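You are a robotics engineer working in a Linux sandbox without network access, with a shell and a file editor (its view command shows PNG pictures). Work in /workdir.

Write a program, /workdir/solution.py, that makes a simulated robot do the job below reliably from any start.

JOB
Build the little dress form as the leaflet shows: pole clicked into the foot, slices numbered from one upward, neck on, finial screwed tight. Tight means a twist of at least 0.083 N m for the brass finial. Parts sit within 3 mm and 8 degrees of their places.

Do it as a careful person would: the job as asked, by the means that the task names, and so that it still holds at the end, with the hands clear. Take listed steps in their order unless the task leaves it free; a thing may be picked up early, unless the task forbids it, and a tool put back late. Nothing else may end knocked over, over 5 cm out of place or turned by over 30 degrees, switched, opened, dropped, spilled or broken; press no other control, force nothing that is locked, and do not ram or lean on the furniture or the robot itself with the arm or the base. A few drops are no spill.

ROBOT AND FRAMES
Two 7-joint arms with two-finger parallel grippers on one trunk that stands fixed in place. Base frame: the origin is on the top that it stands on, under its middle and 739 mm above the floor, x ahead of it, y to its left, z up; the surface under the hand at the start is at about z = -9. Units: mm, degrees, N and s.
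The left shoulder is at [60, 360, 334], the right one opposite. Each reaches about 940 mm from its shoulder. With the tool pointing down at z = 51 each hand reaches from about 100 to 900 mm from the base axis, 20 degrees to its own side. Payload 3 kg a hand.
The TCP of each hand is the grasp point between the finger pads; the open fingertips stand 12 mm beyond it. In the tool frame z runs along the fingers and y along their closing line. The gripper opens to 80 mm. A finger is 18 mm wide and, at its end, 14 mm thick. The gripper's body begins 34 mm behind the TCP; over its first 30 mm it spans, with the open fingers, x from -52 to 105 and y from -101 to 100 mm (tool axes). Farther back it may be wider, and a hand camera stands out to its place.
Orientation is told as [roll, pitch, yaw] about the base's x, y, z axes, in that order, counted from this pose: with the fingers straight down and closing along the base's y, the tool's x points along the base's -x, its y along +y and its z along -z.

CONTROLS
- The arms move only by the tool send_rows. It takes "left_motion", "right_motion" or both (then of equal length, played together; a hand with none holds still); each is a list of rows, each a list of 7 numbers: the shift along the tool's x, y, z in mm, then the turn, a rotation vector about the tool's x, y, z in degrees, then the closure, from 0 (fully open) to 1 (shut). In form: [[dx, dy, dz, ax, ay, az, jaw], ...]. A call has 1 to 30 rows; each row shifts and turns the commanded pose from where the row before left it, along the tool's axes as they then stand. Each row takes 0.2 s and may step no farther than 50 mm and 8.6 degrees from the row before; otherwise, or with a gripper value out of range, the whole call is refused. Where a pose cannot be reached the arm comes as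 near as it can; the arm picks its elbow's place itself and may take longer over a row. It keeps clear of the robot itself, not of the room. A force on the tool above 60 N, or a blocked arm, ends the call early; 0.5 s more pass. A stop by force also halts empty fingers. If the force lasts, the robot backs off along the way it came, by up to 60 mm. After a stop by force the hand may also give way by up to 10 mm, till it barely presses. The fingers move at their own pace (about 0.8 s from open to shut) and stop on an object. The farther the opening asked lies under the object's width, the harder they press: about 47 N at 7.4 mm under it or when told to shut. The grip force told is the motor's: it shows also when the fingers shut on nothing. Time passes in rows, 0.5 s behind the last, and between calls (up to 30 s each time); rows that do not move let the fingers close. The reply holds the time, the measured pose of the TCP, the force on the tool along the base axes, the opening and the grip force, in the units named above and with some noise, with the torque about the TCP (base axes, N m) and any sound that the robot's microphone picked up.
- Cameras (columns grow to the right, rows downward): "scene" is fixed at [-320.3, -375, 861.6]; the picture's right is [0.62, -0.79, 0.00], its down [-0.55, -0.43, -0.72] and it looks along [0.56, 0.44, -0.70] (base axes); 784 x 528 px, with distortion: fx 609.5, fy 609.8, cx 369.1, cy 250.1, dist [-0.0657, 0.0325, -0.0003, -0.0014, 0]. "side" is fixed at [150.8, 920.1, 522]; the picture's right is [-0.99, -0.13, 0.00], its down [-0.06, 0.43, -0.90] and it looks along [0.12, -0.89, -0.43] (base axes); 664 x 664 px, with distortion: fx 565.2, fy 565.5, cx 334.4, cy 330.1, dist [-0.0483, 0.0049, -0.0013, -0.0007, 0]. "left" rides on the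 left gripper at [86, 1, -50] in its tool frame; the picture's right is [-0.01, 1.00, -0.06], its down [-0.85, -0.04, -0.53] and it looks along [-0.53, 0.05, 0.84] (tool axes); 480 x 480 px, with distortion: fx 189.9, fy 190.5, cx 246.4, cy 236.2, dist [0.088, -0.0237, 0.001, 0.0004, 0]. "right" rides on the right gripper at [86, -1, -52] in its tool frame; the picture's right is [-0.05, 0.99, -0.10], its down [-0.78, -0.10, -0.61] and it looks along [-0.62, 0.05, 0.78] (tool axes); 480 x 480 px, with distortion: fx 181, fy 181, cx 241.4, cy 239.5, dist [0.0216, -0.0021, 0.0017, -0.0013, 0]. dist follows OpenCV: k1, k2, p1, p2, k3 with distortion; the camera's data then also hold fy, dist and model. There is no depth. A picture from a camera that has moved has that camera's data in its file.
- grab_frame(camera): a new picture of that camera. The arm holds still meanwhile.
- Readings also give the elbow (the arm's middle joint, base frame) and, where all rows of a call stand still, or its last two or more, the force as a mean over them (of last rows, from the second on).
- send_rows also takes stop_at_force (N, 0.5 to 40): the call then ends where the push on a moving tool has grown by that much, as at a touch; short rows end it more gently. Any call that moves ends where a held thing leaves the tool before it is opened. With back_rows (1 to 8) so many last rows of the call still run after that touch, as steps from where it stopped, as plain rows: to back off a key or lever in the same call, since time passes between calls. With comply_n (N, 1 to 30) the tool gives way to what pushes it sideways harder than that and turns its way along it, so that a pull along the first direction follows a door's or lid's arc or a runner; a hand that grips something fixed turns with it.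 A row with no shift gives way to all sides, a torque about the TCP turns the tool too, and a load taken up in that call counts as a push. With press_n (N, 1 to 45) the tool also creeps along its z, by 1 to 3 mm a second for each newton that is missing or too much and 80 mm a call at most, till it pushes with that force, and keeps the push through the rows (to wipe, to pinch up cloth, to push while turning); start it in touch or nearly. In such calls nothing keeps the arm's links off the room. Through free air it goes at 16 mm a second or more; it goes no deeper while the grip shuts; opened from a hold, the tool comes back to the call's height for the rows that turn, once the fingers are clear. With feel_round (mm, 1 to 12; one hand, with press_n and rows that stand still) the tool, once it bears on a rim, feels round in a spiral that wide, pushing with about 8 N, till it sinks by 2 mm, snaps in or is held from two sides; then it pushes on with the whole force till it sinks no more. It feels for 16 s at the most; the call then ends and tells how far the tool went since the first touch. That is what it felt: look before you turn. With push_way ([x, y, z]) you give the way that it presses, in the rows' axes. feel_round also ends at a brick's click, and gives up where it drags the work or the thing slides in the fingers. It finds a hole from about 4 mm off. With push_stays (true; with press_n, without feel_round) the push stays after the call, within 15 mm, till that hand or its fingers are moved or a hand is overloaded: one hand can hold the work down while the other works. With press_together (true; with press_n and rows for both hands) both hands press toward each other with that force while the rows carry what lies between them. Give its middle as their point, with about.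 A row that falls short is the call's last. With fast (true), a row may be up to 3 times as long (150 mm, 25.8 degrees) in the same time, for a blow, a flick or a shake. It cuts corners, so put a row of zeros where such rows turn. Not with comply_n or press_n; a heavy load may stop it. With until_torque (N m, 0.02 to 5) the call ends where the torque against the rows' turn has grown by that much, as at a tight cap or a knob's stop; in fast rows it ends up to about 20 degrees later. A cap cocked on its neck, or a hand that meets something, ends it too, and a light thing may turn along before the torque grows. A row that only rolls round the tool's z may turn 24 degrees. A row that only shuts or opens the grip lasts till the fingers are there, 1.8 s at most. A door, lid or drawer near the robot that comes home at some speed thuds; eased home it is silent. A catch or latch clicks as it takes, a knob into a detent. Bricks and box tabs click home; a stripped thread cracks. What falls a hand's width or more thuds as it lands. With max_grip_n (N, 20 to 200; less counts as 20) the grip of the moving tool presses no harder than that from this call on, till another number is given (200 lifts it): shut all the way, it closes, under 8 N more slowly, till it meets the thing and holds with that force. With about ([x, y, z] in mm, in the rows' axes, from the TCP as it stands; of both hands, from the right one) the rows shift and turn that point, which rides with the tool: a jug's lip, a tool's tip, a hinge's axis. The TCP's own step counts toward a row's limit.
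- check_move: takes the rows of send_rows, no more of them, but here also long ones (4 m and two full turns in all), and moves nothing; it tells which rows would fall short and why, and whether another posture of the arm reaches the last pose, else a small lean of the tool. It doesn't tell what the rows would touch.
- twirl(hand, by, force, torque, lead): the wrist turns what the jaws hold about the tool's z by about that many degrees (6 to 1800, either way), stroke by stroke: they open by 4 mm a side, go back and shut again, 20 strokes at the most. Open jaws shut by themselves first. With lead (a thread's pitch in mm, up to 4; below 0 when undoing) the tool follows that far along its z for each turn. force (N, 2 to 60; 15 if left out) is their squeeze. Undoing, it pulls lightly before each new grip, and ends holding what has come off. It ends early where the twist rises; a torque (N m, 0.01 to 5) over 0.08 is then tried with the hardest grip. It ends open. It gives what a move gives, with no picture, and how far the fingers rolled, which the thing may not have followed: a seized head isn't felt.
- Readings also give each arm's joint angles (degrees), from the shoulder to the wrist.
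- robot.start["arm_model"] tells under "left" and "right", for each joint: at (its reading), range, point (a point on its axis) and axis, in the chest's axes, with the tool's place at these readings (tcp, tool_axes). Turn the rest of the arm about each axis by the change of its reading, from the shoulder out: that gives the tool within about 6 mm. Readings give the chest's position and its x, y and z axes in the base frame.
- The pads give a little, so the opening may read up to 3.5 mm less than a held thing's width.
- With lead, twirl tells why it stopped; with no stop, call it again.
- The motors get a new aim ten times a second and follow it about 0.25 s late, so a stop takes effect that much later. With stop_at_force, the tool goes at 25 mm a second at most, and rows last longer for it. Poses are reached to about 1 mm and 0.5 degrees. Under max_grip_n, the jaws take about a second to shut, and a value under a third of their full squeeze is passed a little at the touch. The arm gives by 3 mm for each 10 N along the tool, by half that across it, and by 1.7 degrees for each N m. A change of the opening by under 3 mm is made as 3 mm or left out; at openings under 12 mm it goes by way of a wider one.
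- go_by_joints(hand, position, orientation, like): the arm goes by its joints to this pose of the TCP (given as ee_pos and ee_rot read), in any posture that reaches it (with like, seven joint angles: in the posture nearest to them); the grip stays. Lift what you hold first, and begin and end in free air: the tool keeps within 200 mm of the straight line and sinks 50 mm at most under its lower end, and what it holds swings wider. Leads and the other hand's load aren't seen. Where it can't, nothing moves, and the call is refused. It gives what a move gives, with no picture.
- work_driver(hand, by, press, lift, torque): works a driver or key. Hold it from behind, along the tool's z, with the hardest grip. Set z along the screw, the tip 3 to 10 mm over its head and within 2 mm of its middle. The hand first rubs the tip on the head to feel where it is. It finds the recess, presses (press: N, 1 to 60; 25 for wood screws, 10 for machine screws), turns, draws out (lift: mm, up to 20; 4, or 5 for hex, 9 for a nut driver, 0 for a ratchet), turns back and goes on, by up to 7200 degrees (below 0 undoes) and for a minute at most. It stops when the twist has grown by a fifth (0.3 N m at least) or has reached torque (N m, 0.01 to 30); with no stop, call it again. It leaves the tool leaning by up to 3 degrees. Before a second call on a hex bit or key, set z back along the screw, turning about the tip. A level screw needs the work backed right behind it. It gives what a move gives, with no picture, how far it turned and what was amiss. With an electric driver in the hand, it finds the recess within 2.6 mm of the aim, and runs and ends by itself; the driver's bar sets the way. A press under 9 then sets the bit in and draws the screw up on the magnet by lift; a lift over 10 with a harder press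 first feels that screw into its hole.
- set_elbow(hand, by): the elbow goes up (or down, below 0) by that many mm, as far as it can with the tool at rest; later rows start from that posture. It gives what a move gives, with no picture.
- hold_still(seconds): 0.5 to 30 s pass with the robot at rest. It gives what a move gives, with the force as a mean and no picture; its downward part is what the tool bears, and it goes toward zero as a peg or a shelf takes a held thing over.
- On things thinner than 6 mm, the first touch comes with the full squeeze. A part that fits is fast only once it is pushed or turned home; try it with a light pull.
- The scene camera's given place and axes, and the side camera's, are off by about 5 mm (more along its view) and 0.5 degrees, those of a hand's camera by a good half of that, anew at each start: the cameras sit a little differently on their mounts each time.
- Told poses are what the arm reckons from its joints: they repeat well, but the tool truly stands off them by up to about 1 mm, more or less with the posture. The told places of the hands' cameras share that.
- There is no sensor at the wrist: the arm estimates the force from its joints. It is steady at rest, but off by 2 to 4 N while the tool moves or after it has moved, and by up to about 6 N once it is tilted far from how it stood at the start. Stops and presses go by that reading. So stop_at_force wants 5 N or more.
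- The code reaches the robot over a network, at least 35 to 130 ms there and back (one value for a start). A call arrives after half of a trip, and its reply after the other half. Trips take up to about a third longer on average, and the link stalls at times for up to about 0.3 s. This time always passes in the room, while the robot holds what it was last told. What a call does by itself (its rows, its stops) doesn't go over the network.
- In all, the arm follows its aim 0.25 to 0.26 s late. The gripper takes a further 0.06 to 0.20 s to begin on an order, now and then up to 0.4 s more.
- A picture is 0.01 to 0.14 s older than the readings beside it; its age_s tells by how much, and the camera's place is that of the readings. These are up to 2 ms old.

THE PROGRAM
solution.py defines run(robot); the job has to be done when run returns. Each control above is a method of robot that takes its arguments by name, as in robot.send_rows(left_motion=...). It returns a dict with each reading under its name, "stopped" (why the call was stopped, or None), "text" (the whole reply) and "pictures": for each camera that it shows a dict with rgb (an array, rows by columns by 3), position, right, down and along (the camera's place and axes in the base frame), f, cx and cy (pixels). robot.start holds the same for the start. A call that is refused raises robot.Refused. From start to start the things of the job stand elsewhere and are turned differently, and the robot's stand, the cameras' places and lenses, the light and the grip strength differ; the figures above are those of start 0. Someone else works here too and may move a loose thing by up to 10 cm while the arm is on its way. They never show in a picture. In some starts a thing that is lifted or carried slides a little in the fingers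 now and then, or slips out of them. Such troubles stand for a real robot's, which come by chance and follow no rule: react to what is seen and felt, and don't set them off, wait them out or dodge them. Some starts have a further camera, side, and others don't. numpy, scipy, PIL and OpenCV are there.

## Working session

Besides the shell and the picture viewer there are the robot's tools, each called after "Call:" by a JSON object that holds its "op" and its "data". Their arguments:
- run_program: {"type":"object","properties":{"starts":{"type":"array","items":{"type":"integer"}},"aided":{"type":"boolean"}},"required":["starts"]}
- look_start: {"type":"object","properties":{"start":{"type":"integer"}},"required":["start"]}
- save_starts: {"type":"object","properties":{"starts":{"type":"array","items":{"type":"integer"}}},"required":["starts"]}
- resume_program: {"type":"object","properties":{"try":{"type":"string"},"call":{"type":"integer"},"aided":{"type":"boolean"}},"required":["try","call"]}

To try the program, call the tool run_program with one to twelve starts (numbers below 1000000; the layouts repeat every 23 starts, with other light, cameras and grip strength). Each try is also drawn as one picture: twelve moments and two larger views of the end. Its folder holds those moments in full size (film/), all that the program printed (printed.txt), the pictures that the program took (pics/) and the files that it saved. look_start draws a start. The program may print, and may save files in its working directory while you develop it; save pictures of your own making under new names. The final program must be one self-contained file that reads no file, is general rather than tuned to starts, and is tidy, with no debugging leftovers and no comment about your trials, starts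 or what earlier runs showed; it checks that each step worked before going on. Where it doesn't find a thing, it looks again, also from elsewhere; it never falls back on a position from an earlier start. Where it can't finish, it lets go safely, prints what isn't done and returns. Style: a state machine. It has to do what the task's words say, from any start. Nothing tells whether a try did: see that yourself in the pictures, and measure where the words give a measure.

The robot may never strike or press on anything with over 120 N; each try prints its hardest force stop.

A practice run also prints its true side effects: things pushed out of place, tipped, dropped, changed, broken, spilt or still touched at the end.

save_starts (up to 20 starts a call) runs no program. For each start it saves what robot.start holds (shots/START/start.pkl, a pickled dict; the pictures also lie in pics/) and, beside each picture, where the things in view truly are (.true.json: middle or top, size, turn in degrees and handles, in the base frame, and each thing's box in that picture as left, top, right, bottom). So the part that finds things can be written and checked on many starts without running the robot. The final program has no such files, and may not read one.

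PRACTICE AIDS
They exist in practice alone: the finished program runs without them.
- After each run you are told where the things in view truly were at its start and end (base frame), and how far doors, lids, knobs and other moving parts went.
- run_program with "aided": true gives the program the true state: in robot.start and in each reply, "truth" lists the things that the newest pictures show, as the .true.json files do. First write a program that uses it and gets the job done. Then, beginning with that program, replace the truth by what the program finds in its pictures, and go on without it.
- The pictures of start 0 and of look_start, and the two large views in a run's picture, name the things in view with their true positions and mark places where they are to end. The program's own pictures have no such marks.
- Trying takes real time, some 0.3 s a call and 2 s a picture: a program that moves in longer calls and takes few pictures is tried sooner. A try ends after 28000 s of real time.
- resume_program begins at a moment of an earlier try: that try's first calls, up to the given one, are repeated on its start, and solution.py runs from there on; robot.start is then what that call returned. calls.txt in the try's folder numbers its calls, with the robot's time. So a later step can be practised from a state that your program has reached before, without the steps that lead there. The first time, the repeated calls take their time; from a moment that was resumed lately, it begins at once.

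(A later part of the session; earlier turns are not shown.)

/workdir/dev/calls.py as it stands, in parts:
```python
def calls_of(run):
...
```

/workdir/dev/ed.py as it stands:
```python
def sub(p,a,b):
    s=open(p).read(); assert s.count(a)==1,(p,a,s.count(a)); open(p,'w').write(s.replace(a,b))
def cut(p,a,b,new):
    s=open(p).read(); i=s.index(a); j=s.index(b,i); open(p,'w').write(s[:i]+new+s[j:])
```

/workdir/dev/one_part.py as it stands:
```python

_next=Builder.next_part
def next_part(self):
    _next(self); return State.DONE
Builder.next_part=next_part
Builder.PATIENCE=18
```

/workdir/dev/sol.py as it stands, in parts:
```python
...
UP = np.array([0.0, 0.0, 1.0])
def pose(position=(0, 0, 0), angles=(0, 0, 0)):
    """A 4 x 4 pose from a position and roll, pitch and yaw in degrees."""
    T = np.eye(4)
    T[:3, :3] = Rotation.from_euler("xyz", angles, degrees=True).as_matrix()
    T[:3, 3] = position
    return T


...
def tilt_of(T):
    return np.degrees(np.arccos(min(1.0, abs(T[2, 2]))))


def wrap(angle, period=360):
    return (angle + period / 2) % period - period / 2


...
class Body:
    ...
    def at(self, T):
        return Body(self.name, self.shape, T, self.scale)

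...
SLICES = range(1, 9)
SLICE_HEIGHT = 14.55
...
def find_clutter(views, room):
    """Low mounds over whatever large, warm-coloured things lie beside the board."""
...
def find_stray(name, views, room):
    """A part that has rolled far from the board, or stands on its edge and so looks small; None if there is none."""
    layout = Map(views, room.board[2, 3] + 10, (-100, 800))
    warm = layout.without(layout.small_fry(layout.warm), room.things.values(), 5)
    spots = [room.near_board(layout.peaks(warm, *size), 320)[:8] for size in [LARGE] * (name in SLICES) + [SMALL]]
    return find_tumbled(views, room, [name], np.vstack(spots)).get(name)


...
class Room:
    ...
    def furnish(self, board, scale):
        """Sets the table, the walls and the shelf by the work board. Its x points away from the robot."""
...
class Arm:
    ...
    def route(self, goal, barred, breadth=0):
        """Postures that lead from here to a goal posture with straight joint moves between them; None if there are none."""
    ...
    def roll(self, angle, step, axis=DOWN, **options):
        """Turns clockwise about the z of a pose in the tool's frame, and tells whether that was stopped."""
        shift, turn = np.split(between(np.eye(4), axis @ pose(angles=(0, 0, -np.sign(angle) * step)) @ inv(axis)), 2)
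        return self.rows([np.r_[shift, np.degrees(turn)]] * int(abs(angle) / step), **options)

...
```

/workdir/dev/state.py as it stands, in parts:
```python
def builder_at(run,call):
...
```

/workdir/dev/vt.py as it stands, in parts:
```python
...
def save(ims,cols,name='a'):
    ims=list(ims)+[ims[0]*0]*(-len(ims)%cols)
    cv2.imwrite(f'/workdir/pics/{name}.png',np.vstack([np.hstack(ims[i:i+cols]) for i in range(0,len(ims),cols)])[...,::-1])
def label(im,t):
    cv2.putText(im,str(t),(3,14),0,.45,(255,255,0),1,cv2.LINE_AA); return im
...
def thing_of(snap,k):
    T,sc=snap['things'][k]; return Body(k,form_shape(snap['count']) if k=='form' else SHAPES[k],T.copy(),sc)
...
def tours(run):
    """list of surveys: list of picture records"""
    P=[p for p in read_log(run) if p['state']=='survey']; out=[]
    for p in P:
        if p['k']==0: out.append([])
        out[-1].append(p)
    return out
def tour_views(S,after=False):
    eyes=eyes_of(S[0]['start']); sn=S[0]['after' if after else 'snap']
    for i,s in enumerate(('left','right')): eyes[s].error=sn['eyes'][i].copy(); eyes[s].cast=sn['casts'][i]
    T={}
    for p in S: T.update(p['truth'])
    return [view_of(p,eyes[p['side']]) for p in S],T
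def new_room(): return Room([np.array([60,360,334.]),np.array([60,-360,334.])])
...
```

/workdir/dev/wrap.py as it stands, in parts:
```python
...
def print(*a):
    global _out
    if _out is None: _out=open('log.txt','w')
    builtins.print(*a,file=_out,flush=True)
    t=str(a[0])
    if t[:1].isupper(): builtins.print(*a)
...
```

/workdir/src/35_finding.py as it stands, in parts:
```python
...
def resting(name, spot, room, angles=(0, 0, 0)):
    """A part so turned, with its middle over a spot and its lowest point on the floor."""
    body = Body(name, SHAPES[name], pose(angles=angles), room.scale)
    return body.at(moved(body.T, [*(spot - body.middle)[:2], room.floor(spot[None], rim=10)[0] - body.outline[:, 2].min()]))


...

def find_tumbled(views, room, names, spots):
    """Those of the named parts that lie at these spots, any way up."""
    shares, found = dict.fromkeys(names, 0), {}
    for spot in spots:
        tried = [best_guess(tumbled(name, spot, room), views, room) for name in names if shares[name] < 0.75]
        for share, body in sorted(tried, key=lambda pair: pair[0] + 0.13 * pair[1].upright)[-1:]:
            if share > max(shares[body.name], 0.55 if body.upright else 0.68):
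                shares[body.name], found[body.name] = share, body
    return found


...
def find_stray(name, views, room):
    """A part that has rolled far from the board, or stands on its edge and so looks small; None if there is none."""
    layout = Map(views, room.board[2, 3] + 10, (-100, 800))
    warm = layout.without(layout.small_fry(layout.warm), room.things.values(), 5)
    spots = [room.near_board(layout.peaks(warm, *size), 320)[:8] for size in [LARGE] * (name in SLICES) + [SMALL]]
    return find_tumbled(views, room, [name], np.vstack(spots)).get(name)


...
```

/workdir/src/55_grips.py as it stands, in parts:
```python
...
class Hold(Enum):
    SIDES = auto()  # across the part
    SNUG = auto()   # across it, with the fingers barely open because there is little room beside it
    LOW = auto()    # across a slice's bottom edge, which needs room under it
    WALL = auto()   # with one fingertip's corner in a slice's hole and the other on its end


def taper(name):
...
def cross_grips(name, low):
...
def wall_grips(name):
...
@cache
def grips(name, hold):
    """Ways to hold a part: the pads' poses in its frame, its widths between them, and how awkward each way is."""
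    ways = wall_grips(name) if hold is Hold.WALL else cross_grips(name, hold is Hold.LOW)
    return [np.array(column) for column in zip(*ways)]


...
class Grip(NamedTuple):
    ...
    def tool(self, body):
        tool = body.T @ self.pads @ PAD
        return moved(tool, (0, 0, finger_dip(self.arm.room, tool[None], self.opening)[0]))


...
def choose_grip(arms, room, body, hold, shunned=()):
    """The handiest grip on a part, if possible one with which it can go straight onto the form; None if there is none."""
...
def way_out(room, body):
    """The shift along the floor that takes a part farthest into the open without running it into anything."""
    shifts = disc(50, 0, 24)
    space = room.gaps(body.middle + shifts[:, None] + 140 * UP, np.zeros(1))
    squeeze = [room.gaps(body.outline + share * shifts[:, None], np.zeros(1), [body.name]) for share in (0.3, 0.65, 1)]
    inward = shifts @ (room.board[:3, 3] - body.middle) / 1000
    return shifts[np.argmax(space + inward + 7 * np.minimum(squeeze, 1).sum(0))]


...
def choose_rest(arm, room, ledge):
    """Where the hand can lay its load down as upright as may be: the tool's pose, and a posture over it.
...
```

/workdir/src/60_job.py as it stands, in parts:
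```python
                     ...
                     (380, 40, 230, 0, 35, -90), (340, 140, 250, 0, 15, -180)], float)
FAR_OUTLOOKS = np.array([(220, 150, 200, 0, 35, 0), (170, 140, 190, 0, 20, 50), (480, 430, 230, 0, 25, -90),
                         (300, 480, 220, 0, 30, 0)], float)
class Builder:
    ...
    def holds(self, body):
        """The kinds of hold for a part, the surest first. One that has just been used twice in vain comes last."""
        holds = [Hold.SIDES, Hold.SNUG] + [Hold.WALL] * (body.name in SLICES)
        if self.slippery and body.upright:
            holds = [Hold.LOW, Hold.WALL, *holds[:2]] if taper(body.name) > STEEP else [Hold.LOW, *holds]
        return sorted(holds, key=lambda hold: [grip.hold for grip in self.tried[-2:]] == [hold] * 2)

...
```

Call:
{"op": "resume_program", "data": {"try": "064_start1111", "call": 130, "aided": true}}

```text
start 1111: the program ran to its end; ended at 2555 s after 844 calls; force stops 0; side effects: none; picture: runs/073_start1111/film.png
truly, at the start (base frame, mm): iron foot middle [307.0, 40.0, 26.0], turned -170.0 degrees; number one slice middle [277.0, 342.0, 5.0], turned 60.0 degrees; number two slice middle [208.0, 218.0, 4.0], turned -52.0 degrees; number three slice middle [179.0, -4.0, 3.0], turned 53.0 degrees; number four slice middle [460.0, 181.0, 5.0], turned -128.0 degrees; number five slice middle [345.0, 194.0, 5.0], turned 109.0 degrees; number six slice middle [286.0, -239.0, 5.0], turned 53.0 degrees; number seven slice middle [430.0, 83.0, 5.0], turned 13.0 degrees; number eight slice middle [462.0, -284.0, 5.0], turned -9.0 degrees; wooden neck middle [349.0, 286.0, 6.0], turned 134.0 degrees; flat pole middle [428.0, -97.0, 90.0], turned 84.0 degrees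; brass finial middle [492.0, 289.0, 12.0], turned 50.0 degrees; leaflet middle [609.0, -12.0, 124.0], turned -97.0 degrees; blue work board middle [346.0, 22.0, 7.0], turned -96.0 degrees; orange t-shirt middle [375.0, 540.0, 22.0], its own corners (two of the hem, then the upper outer ends) [[384.0, 504.0, -2.0], [390.0, 531.0, -8.0], [465.0, 587.0, -8.0], [270.0, 524.0, -8.0]], the middle of its top edge [361.0, 585.0, -7.0], 21% lying open
truly, at the end (base frame, mm): iron foot middle [307.0, 40.0, 26.0], turned -170.0 degrees; number one slice middle [308.0, 41.0, 63.0], turned 11.0 degrees; number two slice middle [307.0, 40.0, 79.0], turned -170.0 degrees; number three slice middle [307.0, 39.0, 95.0], turned 11.0 degrees; number four slice middle [8.0, -253.0, 13.0], turned -147.0 degrees; number five slice middle [345.0, 194.0, 5.0], turned 109.0 degrees; number six slice middle [286.0, -239.0, 5.0], turned 53.0 degrees; number seven slice middle [430.0, 83.0, 5.0], turned 13.0 degrees; number eight slice middle [462.0, -284.0, 5.0], turned -9.0 degrees; wooden neck middle [349.0, 286.0, 6.0], turned 134.0 degrees; flat pole middle [307.0, 40.0, 122.0], turned -169.0 degrees; brass finial middle [492.0, 289.0, 12.0], turned 50.0 degrees
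DRAG: no hand can get at slice 4
SURVEY: slice 4 is neither in its place nor to be seen elsewhere
DRAG: no clear way for the right arm
SURVEY: slice 4 is neither in its place nor to be seen elsewhere
DRAG: no clear way for the right arm
DRAG: no clear way for the right arm
SURVEY: slice 4 is neither in its place nor to be seen elsewhere
SURVEY: slice 4 is neither in its place nor to be seen elsewhere
SURVEY: slice 4 is neither in its place nor to be seen elsewhere
SURVEY: slice 4 is neither in its place nor to be seen elsewhere
SURVEY: slice 4 is neither in its place nor to be seen elsewhere
SURVEY: slice 4 is neither in its place nor to be seen elsewhere
SURVEY: slice 4 is neither in its place nor to be seen elsewhere
DRAG: no hand can get at slice 4
DRAG: no hand can get at slice 4
SURVEY: slice 4 is neither in its place nor to be seen elsewhere
Not done: slice 4, slice 5, slice 6, slice 7, slice 8, the neck, the finial
```

```bash
cd /workdir && R=$(ls runs | tail -1); echo $R; grep -v -E "reads|load [0-9]|slice [0-9] \[|guess|err mean|mounted 4 0.[1-4]" runs/$R/log.txt | sed 's/eyes.*scale//' | cut -c1-150 | head -80
```

```text
073_start1111
survey 4 call 130 pic 0 t 223.6
    1.065 cpu 62 {8: 7, 4: 63}
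fetch 4 call 171 pic 17 t 311.3
drag 4 call 171 pic 17 t 311.3
DRAG: no hand can get at slice 4
recover 4 call 171 pic 17 t 311.3
   recognise 4 0.0
survey 4 call 174 pic 18 t 344.2
    1.064 cpu 63 {8: 7}
SURVEY: slice 4 is neither in its place nor to be seen elsewhere
recover 4 call 216 pic 35 t 431.2
survey 4 call 218 pic 35 t 464.1
    1.064 cpu 65 {8: 7, 4: 94}
fetch 4 call 258 pic 51 t 547.8
drag 4 call 258 pic 51 t 547.8
DRAG: no clear way for the right arm
recover 4 call 260 pic 51 t 585.0
   recognise 4 0.0
survey 4 call 263 pic 52 t 600.3
    1.064 cpu 69 {8: 7}
SURVEY: slice 4 is neither in its place nor to be seen elsewhere
recover 4 call 304 pic 69 t 681.5
survey 4 call 306 pic 69 t 714.5
    1.064 cpu 37 {8: 7, 4: 95}
fetch 4 call 346 pic 85 t 803.7
drag 4 call 346 pic 85 t 803.7
DRAG: no clear way for the right arm
recover 4 call 348 pic 85 t 821.4
   recognise 4 0.0
survey 4 call 351 pic 86 t 839.6
    1.063 cpu 72 {8: 7, 4: 95}
fetch 4 call 392 pic 103 t 929.6
drag 4 call 392 pic 103 t 929.6
DRAG: no clear way for the right arm
recover 4 call 394 pic 103 t 966.2
   recognise 4 0.0
survey 4 call 397 pic 104 t 982.3
    1.063 cpu 43 {8: 7, 4: 94}
fetch 4 call 440 pic 122 t 1075.2
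drag 4 call 440 pic 122 t 1075.2
   ! 446 send_rows ['stopped in row 7 (right hand): the force on the tool changed by as much as was asked; the ']
recover 4 call 447 pic 122 t 1110.7
   recognise 4 0.07
survey 4 call 451 pic 123 t 1115.2
    1.065 cpu 76 {8: 7}
SURVEY: slice 4 is neither in its place nor to be seen elsewhere
recover 4 call 490 pic 139 t 1204.8
survey 4 call 492 pic 139 t 1237.7
    1.064 cpu 70 {8: 7, 4: 95}
fetch 4 call 532 pic 155 t 1325.2
drag 4 call 532 pic 155 t 1325.2
   ! 537 send_rows ['stopped in row 7 (right hand): the force on the tool changed by as much as was asked; the ']
recover 4 call 538 pic 155 t 1374.3
   recognise 4 0.06
survey 4 call 542 pic 156 t 1378.8
    1.064 cpu 73 {8: 7}
SURVEY: slice 4 is neither in its place nor to be seen elsewhere
recover 4 call 581 pic 172 t 1467.7
survey 4 call 583 pic 172 t 1500.7
    1.063 cpu 37 {8: 7, 4: 94}
fetch 4 call 623 pic 188 t 1588.2
drag 4 call 623 pic 188 t 1588.2
   ! 628 send_rows ['stopped in row 7 (right hand): the force on the tool changed by as much as was asked; the ']
recover 4 call 629 pic 188 t 1619.2
   recognise 4 0.07
survey 4 call 633 pic 189 t 1623.7
    1.063 cpu 68 {8: 7}
SURVEY: slice 4 is neither in its place nor to be seen elsewhere
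recover 4 call 675 pic 206 t 1714.2
survey 4 call 677 pic 206 t 1747.2
    1.064 cpu 80 {8: 7}
SURVEY: slice 4 is neither in its place nor to be seen elsewhere
recover 4 call 717 pic 222 t 1832.3
survey 4 call 719 pic 222 t 1865.2
    1.064 cpu 65 {8: 7}
SURVEY: slice 4 is neither in its place nor to be seen elsewhere
recover 4 call 759 pic 238 t 1950.8
survey 4 call 761 pic 238 t 1983.8
    1.064 cpu 72 {8: 7}
SURVEY: slice 4 is neither in its place nor to be seen elsewhere
```

```bash
cd /workdir && ./py <<'E' | cut -c1-200
S=tours('073_start1111'); sol.DEBUG=True
k=1
V,T=tour_views(S[k],after=True); sn=S[k][0]['after']
room=new_room(); room.furnish(sn['board'],sn['scale']); room.things={n:thing_of(sn,n) for n in sn['things'] if not isinstance(n,tuple) and n!=4}
room.things|=find_clutter(V,room)
print(T.get(4,{}).get('centre')); b=find_stray(4,V,room); print(b)
save([label(cv2.resize(v.image.astype('u1'),(320,320)),i) for i,v in enumerate(V[10:])],4)
E
```

```text
[17.0, -234.0, 13.0]
   guess 4 [  99.6  -138.64   -5.66] [0.11, 0.19]
   guess 4 [  16.17 -233.71   12.55] [0.16, 0.63]
   guess 4 [  16.1  -233.87   12.66] [0.19, 0.63]
   guess 4 [ 733.   -102.     -2.11] [0.0, 0.0]
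   guess 4 [  56.95 -144.39    5.45] [0.18, 0.3]
   guess 4 [  79.41 -124.68   -4.08] [0.13, 0.14]
   guess 4 [  98.5  -137.56   -3.47] [0.1, 0.19]
   guess 4 [785.5   53.    -2.11] [0.0, 0.0]
   guess 4 [  97.01 -149.91   -9.29] [0.11, 0.2]
None
```

View /workdir/pics/a.png

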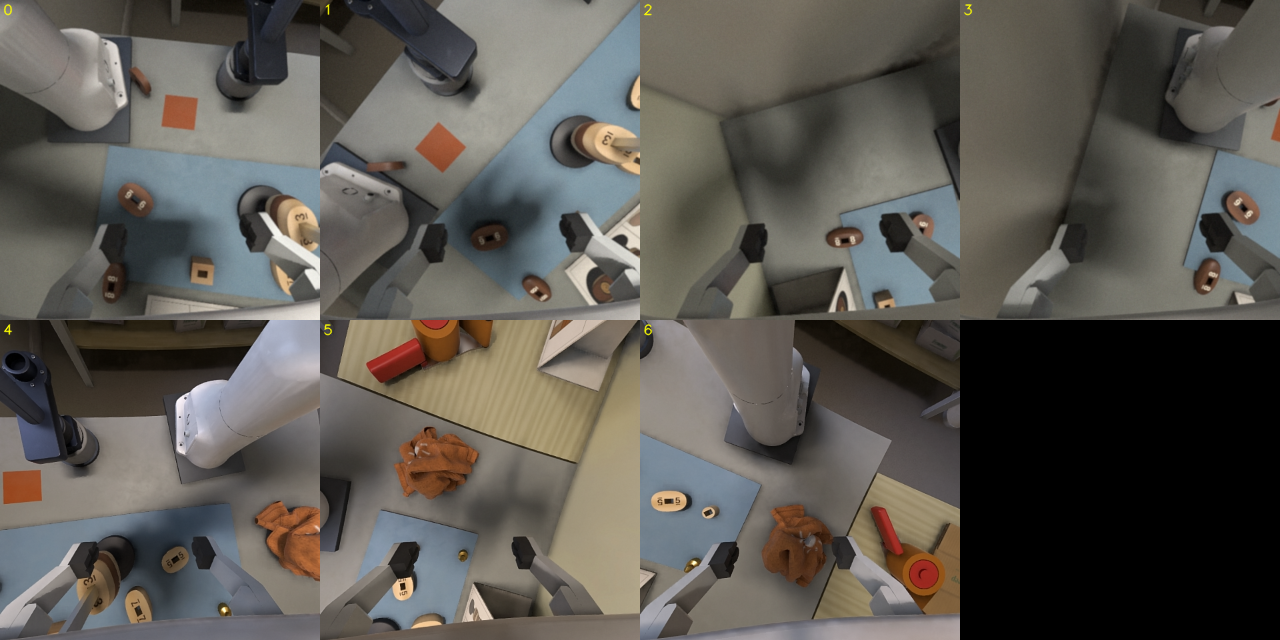

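```bash
cd /workdir && python3 - <<'E'
exec(open('dev/ed.py').read())
F='src/35_finding.py'; J='src/60_job.py'; G='src/55_grips.py'
sub(F,'''def find_tumbled(views, room, names, spots):
    """Those of the named parts that lie at these spots, any way up."""''','''def find_tumbled(views, room, names, spots, doubt=0.13):
    """Those of the named parts that lie at these spots, any way up. One that is not upright has to fit better by the doubt."""''')
sub(F,'''pair[0] + 0.13 * pair[1].upright)''','''pair[0] + doubt * pair[1].upright)''')
sub(F,'''0.55 if body.upright else 0.68)''','''0.55 + doubt * (not body.upright))''')
sub(F,'''np.vstack(spots)).get(name)''','''np.vstack(spots), 0).get(name)''')
sub(G,'''    WALL = auto()   # with one fingertip's corner in a slice's hole and the other on its end
''','''    WALL = auto()   # with one fingertip's corner in a slice's hole and the other on its end
    FACES = auto()  # by the top and the underside of a slice that stands on its edge
''')
sub(G,'''@cache
def grips(name, hold):''','''def face_grips():
    for side, turn in product((90, -90), range(0, 360, 9)):
        yield pose(SLICE_HEIGHT / 2 * UP, (side, 0, turn)) @ pose(-12 * UP), SLICE_HEIGHT, 0.0


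@cache
def grips(name, hold):''')
sub(G,'''    ways = wall_grips(name) if hold is Hold.WALL else cross_grips(name, hold is Hold.LOW)
''','''    ways = {Hold.WALL: wall_grips(name), Hold.FACES: face_grips()}.get(hold, cross_grips(name, hold is Hold.LOW))
''')
sub(J,'''[Hold.WALL] * (body.name in SLICES)''','''[Hold.WALL, Hold.FACES] * (body.name in SLICES)''')
sub(J,'''(170, 140, 190, 0, 20, 50)''','''(210, 110, 190, 0, 20, 50)''')
E
./py <<'E' | cut -c1-200
B=builder_at('071_start1111',131); b=B.room.things[4]
for a in B.arms: B.link.readings[a.side+'_joint angles']=a.park_q; a.held=None
for i in range(4):
    g=choose_grip(B.arms,B.room,b,Hold.FACES)
    if not g: print(None); break
    w=g.arm.route(g.q,[]); print(g.arm.side,g.q,g.opening,g.tool(b)[:3,3],tilt_of(g.tool(b)),w is not None)
    if w is not None: break
    g.arm.refused.append(g.q)
# in the open
b=resting(4,np.array([250,-100.,0]),B.room,(90,0,30)); B.room.things[4]=b
g=choose_grip(B.arms,B.room,b,Hold.FACES); a=g.arm; print(a.side,g.q,g.opening,g.tool(b)[:3,3],tilt_of(g.tool(b)))
a.held=b.at(inv(g.tool(b))@b.T); del B.room.things[4]; B.link.readings[a.side+'_width']=15
T,q=choose_rest(a,B.room,False); print(T[:3,3],tilt_of(T),(T@a.held.T)[:3,2])
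E
```

```text
None
right [  53.82   -5.3     0.    169.98   -0.     15.32 -156.19] 28.0 [ 250.  -100.    38.5] 0.0
[ 244.5  -102.38   32.99] 41.973115646830195 [ 0.74 -0.08  0.67]
```

```bash
cd /workdir && python3 - <<'E'
exec(open('dev/ed.py').read())
F='src/35_finding.py'; J='src/60_job.py'; G='src/55_grips.py'
sub(G,'''    FACES = auto()  # by the top and the underside of a slice that stands on its edge
''','')
cut(G,'def face_grips():','@cache\ndef grips','')
sub(G,'''    ways = {Hold.WALL: wall_grips(name), Hold.FACES: face_grips()}.get(hold, cross_grips(name, hold is Hold.LOW))
''','''    ways = wall_grips(name) if hold is Hold.WALL else cross_grips(name, hold is Hold.LOW)
''')
sub(J,'''[Hold.WALL, Hold.FACES] * (body.name in SLICES)''','''[Hold.WALL] * (body.name in SLICES)''')
sub(G,'''    """The shift along the floor that takes a part farthest into the open without running it into anything."""''','''    """The shift that takes a part farthest into the open, without running it into anything or making it roll."""''')
sub(G,'''    return shifts[np.argmax(space + inward + 7 * np.minimum(squeeze, 1).sum(0))]''','''    return shifts[np.argmax(space + inward + 7 * np.minimum(squeeze, 1).sum(0) + (shifts @ body.T[:3, 2]) ** 2 / 20)]''')
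E
./py <<'E' | cut -c1-200
for run,c,k in (('071_start1111',131,4),('069_start1122',45,7)):
    B=builder_at(run,c); b=B.room.things[k]; print(way_out(B.room,b),b.T[:3,2])
E
sed -i 's/PATIENCE=18/PATIENCE=12/' dev/one_part.py; dev/deploy.sh dev/res.py dev/one_part.py
```

```text
[-25.   43.3   0. ] [-0.63  0.78 -0.07]
[48.3  12.94  0.  ] [-0.02 -0.09  1.  ]
2170 solution.py
```

Call:
{"op": "resume_program", "data": {"try": "064_start1111", "call": 130}}

```text
start 1111: the program ran to its end; ended at 1432 s after 472 calls; force stops 0; side effects: none; picture: runs/074_start1111/film.png
truly, at the start (base frame, mm): iron foot middle [307.0, 40.0, 26.0], turned -170.0 degrees; number one slice middle [277.0, 342.0, 5.0], turned 60.0 degrees; number two slice middle [208.0, 218.0, 4.0], turned -52.0 degrees; number three slice middle [179.0, -4.0, 3.0], turned 53.0 degrees; number four slice middle [460.0, 181.0, 5.0], turned -128.0 degrees; number five slice middle [345.0, 194.0, 5.0], turned 109.0 degrees; number six slice middle [286.0, -239.0, 5.0], turned 53.0 degrees; number seven slice middle [430.0, 83.0, 5.0], turned 13.0 degrees; number eight slice middle [462.0, -284.0, 5.0], turned -9.0 degrees; wooden neck middle [349.0, 286.0, 6.0], turned 134.0 degrees; flat pole middle [428.0, -97.0, 90.0], turned 84.0 degrees; brass finial middle [492.0, 289.0, 12.0], turned 50.0 degrees; leaflet middle [609.0, -12.0, 124.0], turned -97.0 degrees; blue work board middle [346.0, 22.0, 7.0], turned -96.0 degrees; orange t-shirt middle [375.0, 540.0, 22.0], its own corners (two of the hem, then the upper outer ends) [[384.0, 504.0, -2.0], [390.0, 531.0, -8.0], [465.0, 587.0, -8.0], [270.0, 524.0, -8.0]], the middle of its top edge [361.0, 585.0, -7.0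], 21% lying open
truly, at the end (base frame, mm): iron foot middle [307.0, 40.0, 26.0], turned -170.0 degrees; number one slice middle [308.0, 41.0, 63.0], turned 11.0 degrees; number two slice middle [307.0, 40.0, 79.0], turned -170.0 degrees; number three slice middle [308.0, 40.0, 95.0], turned 11.0 degrees; number four slice middle [308.0, 40.0, 111.0], turned 11.0 degrees; number five slice middle [345.0, 194.0, 5.0], turned 109.0 degrees; number six slice middle [286.0, -239.0, 5.0], turned 53.0 degrees; number seven slice middle [430.0, 83.0, 5.0], turned 13.0 degrees; number eight slice middle [462.0, -284.0, 5.0], turned -9.0 degrees; wooden neck middle [349.0, 286.0, 6.0], turned 134.0 degrees; flat pole middle [307.0, 40.0, 122.0], turned -169.0 degrees; brass finial middle [492.0, 289.0, 12.0], turned 50.0 degrees; blue work board middle [346.0, 22.0, 7.0], turned -96.0 degrees; leaflet middle [609.0, -12.0, 124.0], turned -97.0 degrees
DRAG: no clear way for the right arm
DRAG: no clear way for the right arm
DRAG: no clear way for the right arm
DRAG: no clear way for the right arm
DRAG: no clear way for the right arm
FETCH: the hand was stopped on the way down to slice 4
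FETCH: the hand was stopped on the way down to slice 4
SET_DOWN: no clear way for the left arm
Not done: slice 5, slice 6, slice 7, slice 8, the neck, the finial
```

```bash
cd /workdir; R=$(ls runs | tail -1); echo $R; grep -v -E "reads|load [0-9]|slice [0-9] \[|guess|err mean|mounted 4 0.[1-4]|^recover|recognise 4 0.0$" runs/$R/log.txt | sed 's/eyes.*scale//' | cut -c1-150 | head -80
```

```text
074_start1111
survey 4 call 130 pic 0 t 223.6
    1.065 cpu 69 {8: 7, 4: 95}
fetch 4 call 171 pic 17 t 311.7
drag 4 call 171 pic 17 t 311.7
DRAG: no clear way for the right arm
survey 4 call 176 pic 18 t 363.9
    1.064 cpu 63 {8: 7, 4: 95}
fetch 4 call 219 pic 36 t 452.0
drag 4 call 219 pic 36 t 452.0
DRAG: no clear way for the right arm
survey 4 call 224 pic 37 t 504.7
    1.064 cpu 66 {8: 7, 4: 95}
fetch 4 call 267 pic 55 t 593.1
drag 4 call 267 pic 55 t 593.1
DRAG: no clear way for the right arm
survey 4 call 272 pic 56 t 644.7
    1.064 cpu 66 {8: 7, 4: 95}
fetch 4 call 315 pic 74 t 728.2
drag 4 call 315 pic 74 t 728.2
DRAG: no clear way for the right arm
survey 4 call 320 pic 75 t 778.4
    1.064 cpu 35 {8: 7, 4: 93}
fetch 4 call 361 pic 92 t 863.8
drag 4 call 361 pic 92 t 863.8
DRAG: no clear way for the right arm
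survey 4 call 366 pic 93 t 895.8
    1.063 cpu 66 {8: 7, 4: 95}
fetch 4 call 409 pic 111 t 987.9
drag 4 call 409 pic 111 t 987.9
   ! 414 send_rows ['stopped in row 7 (left hand): the force on the tool changed by as much as was asked; the c']
   recognise 4 0.11
survey 4 call 419 pic 112 t 1040.8
    1.064 cpu 22 {8: 7, 4: 180}
fetch 4 call 443 pic 122 t 1080.4
   recognise 4 0.9
   ! 450 send_rows ['left hand out of reach, approached as far as the arm can: row 2 (row 2: the arm would meet']
FETCH: the hand was stopped on the way down to slice 4
   recognise 4 0.33
survey 4 call 454 pic 124 t 1120.6
    1.064 cpu 24 {8: 7, 4: 180}
fetch 4 call 478 pic 134 t 1162.9
   recognise 4 0.9
   ! 485 send_rows ['left hand out of reach, approached as far as the arm can: row 2 (row 2: the arm would meet']
FETCH: the hand was stopped on the way down to slice 4
   recognise 4 0.23
survey 4 call 489 pic 136 t 1203.1
    1.064 cpu 27 {8: 7, 4: 179}
fetch 4 call 513 pic 146 t 1244.3
drag 4 call 513 pic 146 t 1244.3
   ! 518 send_rows ['stopped in row 7 (left hand): the force on the tool changed by as much as was asked; the c']
   recognise 4 0.11
survey 4 call 523 pic 147 t 1293.2
    1.064 cpu 20 {8: 7, 4: 179}
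fetch 4 call 547 pic 157 t 1332.3
   recognise 4 0.87
   held left [12.49  0.76 -5.19] [-179.6  -27.3  179. ] w 43.9 tool [  72.4 -174.8   64.2] [   0.1  -27.1 -141.6]
line_up 4 call 559 pic 159 t 1371.3
   held left [12.49  0.76 -5.19] [-179.6  -27.3  179. ] w 43.9 tool [  72.4 -174.8   64.2] [   0.1  -27.1 -141.6]
   hover off [-235.44 -215.07 -161.54] form [307.02  40.07  -2.19] 10.8 
set_down 4 call 559 pic 159 t 1371.3
   !refused 561 go_by_joints it found no way there; nothing moved
   !refused 562 go_by_joints it found no way there; nothing moved
   !refused 563 go_by_joints it found no way there; nothing moved
   !refused 565 go_by_joints it found no way there; nothing moved
   !refused 567 go_by_joints it found no way there; nothing moved
   !refused 568 go_by_joints it found no way there; nothing moved
   !refused 569 go_by_joints it found no way there; nothing moved
   !refused 571 go_by_joints it found no way there; nothing moved
SET_DOWN: no clear way for the left arm
line_up 4 call 573 pic 159 t 1385.2
   held left [12.49  0.76 -5.19] [-179.6  -27.3  179. ] w 43.9 tool [247.8 -58.7 208.8] [   0.1  -27.  -141.7]
   hover off [-60.04 -98.97 -16.94] form [307.02  40.07  -2.19] 10.8 
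set_down 4 call 573 pic 159 t 1385.2
   recognise 4 0.98
fetch 4 call 582 pic 160 t 1405.2
   recognise 4 0.9
   held left [-13.27   0.37 -13.29] [-0.1  0.8 -0.3] w 43.7 tool [ 392.9 -165.2   72.8] [ -0.1  -0.2 176.7]
line_up 4 call 594 pic 162 t 1421.3
   form 0.81 tip 0.81 [0.05 0.21 0.12]
   held left [-13.32   0.55 -13.18] [0.7 0.6 0. ] w 43.7 tool [294.8  38.1 237.2] [  -0.6   -0.5 -168.5]
```

```bash
cd /workdir && ./py <<'E' | cut -c1-220
for c in (320,355):
    B=builder_at('074_start1111',c+1); a=B.arms[0]; del B.room.things[4]; print(a.T[:3,3],a.q,why(a,a.q[None],a.width))
import glob
out=[]
for f in sorted(glob.glob('/workdir/runs/06[1-47]*/log.pkl')):
    run=f.split('/')[-2]; C=calls_of(run); row=[]
    for i in range(1,len(C)):
        name,kw,r,st=C[i]
        if 'until_torque' in kw:
            s=st[1]['arm']; m=np.array(kw[s+'_motion']); d=wrap(C[i-1][2][s+'_ee_rot'][2]-r[s+'_ee_rot'][2]-170)+170
            tw=C[i+2][2][s+'_wrist_torque'][2]-C[i+3][2][s+'_wrist_torque'][2] if 'max_grip_n' in C[i+3][1] else 9
            row.append((round(abs(m[0,5])),round(d),bool(r['stopped']),round(tw,2)))
    out.append((run,row))
slow=[x for _,r in out for x in r if x[0]==3]
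print(len(slow),'turn of the slow strokes',sorted(x[1] for x in slow))
print('not stopped',[x for x in slow if not x[2]]); print('long',[x for x in slow if x[1]>16])
print('strokes',sorted(len(r) for _,r in out))
print('last twist',sorted(r[-1][3] for _,r in out if r))
E
```

```text
[  31.2 -207.6   63.5] [ 51.2  36.4  37.3 125.  -81.6  23.9 105. ] [(14, 'stand', 4, [59.0, -42.0, 231.0]), (15, 'stand', 6, [-31.0, -246.0, 128.0])]
[  31.4 -208.3   63.1] [ 51.3  36.5  37.2 124.8 -81.2  24.1 104.9] [(13, 'stand', 6, [-29.0, -247.0, 128.0]), (15, 'stand', 4, [59.0, -43.0, 231.0])]
26 turn of the slow strokes [0, 0, 0, 0, 0, 0, 0, 1, 1, 1, 1, 1, 1, 2, 2, 2, 2, 3, 4, 6, 6, 6, 7, 13, 24, 90]
not stopped [(3, 90, False, -0.05)]
long [(3, 24, True, 0.24), (3, 90, False, -0.05)]
strokes [0, 0, 9, 10, 10, 10, 10, 10, 11, 11, 11, 12, 12, 13, 13, 13, 13, 13, 14, 14, 15, 15, 15, 15, 15, 15, 16, 16, 16, 16, 17, 17, 17, 17, 17, 18, 18, 19, 19, 20, 20, 20, 21, 21, 21, 21, 21, 22, 23, 23]
last twist [0.14, 0.17, 0.17, 0.18, 0.19, 0.2, 0.21, 0.24, 0.24, 0.24, 0.25, 0.25, 0.26, 0.27, 0.28, 0.28, 0.29, 0.31, 0.31, 0.32, 0.32, 0.32, 0.33, 0.34, 0.34, 0.34, 0.34, 0.35, 0.35, 0.36, 0.37, 0.37, 0.38, 0.38, 0.39,
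```

```bash
cd /workdir && wc -l src/*.py && cat dev/final.sh && grep -n "def screw" -A75 src/60_job.py
```

```text
    16 src/00_head.py
   205 src/10_geometry.py
    90 src/20_shapes.py
   227 src/30_views.py
   472 src/35_finding.py
   123 src/40_kinematics.py
   338 src/50_room.py
   253 src/55_grips.py
   361 src/60_job.py
  2085 total
#!/bin/sh
cd /workdir
python3 - <<'P'
import glob,re
t=''.join(open(f).read() for f in sorted(glob.glob('src/*.py')))
t=''.join(l for l in t.splitlines(True) if 'DEBUG' not in l)
t=re.sub(r'\n{4,}','\n\n\n',t).rstrip()+'\n'
open('solution.py','w').write(t)
P
python3 -m py_compile solution.py && wc -l solution.py; grep -n "open(\|truth\|DEBUG\|pickle" solution.py
272:    def screw(self):
273-        """A finial that has just felt tight is turned slowly, lest the foot turn along with it."""
274-        arm, step = self.arm, 3 if self.twists and self.twists[-1] > self.TIGHT else 8
275-        arm.held = None
276-        arm.rise(-2)
277-        arm.roll(min(arm.roll_room(1) - 10, arm.MOST_ROWS * step), step, self.axis, until_torque=0.2)
278-        return State.TIGHTEN
279-
280-    def tighten(self):
281-        """The twist on the finial is the torque that goes when the fingers open. It has to be felt twice."""
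282-        arm = self.arm
283-        arm.rise(arm.T[2, 3] - arm.aim[2, 3])
284-        arm.roll(8, 2, self.axis)
285-        force, torque = arm.reading("wrist_force"), arm.reading("wrist_torque")
286-        arm.set_jaws(arm.width + 12)
287-        doubt = self.DOUBT + self.CROSSTALK * norm((force - arm.reading("wrist_force"))[:2])
288-        self.twists.append((torque - arm.reading("wrist_torque"))[2] - doubt)
289-        if DEBUG: print("   twist %.2f/%.2f" % (self.twists[-1] + doubt, doubt), arm.reading("wrist_force"), arm.T[:3, 3], arm.q[6])
290-        if sum(twist > self.TIGHT for twist in self.twists[-4:]) > 1:
291-            print(f"The finial has taken a twist of at least {sorted(self.twists[-4:])[-2]:.2f} N m.")
292-            self.fastened.add("finial")
293-            return State.INSPECT
294-        if not len(self.twists) % 25:
295-            self.setbacks += 3
296-            raise Trouble("the finial does not get tight")
297-        arm.rise(6)
298-        return State.REGRIP
299-
300-    def inspect(self):
301-        arm, form = self.arm, self.form
302-        arm.let_go()
303-        arm.rise(form.world((TIP + (50 if self.part == "finial" else 34)) * UP)[2] - arm.aim[2, 3])
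304-        if find_mounted(self.part, [arm.look()], form) > 3:
305-            raise Trouble(f"{title(self.part)} is not to be seen in its place")
306-        return self.next_part()
307-
308-    def set_down(self):
309-        arm = self.arm
310-        tool, q = choose_rest(arm, self.room, self.slippery and arm.held.T[2, 2] < 0)
311-        free, lifted, down = way_down(tool)
312-        arm.travel(free, q)
313-        if not arm.slide(lifted, 5, stop_at_force=7):
314-            arm.ease_down(down)
315-        body = arm.held.at(down @ arm.held.T)
316-        arm.let_go()
317-        arm.slide(moved(lifted, max(0, arm.T[2, 3] - down[2, 3]) * UP))
318-        arm.slide(free)
319-        self.setbacks += 1
320-        return self.refind(body.at(pose([*body.T[:2, 3], self.room.board[2, 3]], (0, 0, yaw_of(body.T)))))
321-
322-    def refind(self, body):
323-        """Looks whether a part lies about where the hand left it."""
324-        view = self.arm.look()
325-        if body.name in SLICES:
326-            body.T = read_marks(view, [body.name], body.T, body.scale, 30, span(60, 5))[body.name][1]
327-            settle(body, [view], self.room)
328-        if not recognise(body, view, self.room.others(body.name), spread(3, 0.3, 0.5, 5)):
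329-            return State.SURVEY
330-        self.room.things[body.name] = body
331-        return State.FETCH
332-
333-    def recover(self):
334-        arm = self.arm
335-        self.link.call("hold_still", seconds=1)
336-        if arm.held and arm.gripping:
337-            self.room.things.pop(self.part, None)
338-            arm.withdraw(45)
339-            return State.LINE_UP if self.setbacks % 3 else State.SET_DOWN
340-        arm.let_go()
341-        arm.withdraw(40)
342-        arm.set_jaws(70)
343-        body = self.room.things.get(self.part)
344-        return self.refind(body.at(body.T)) if body else State.SURVEY
345-
346-    def leave(self):
347-        arm = self.arm
```

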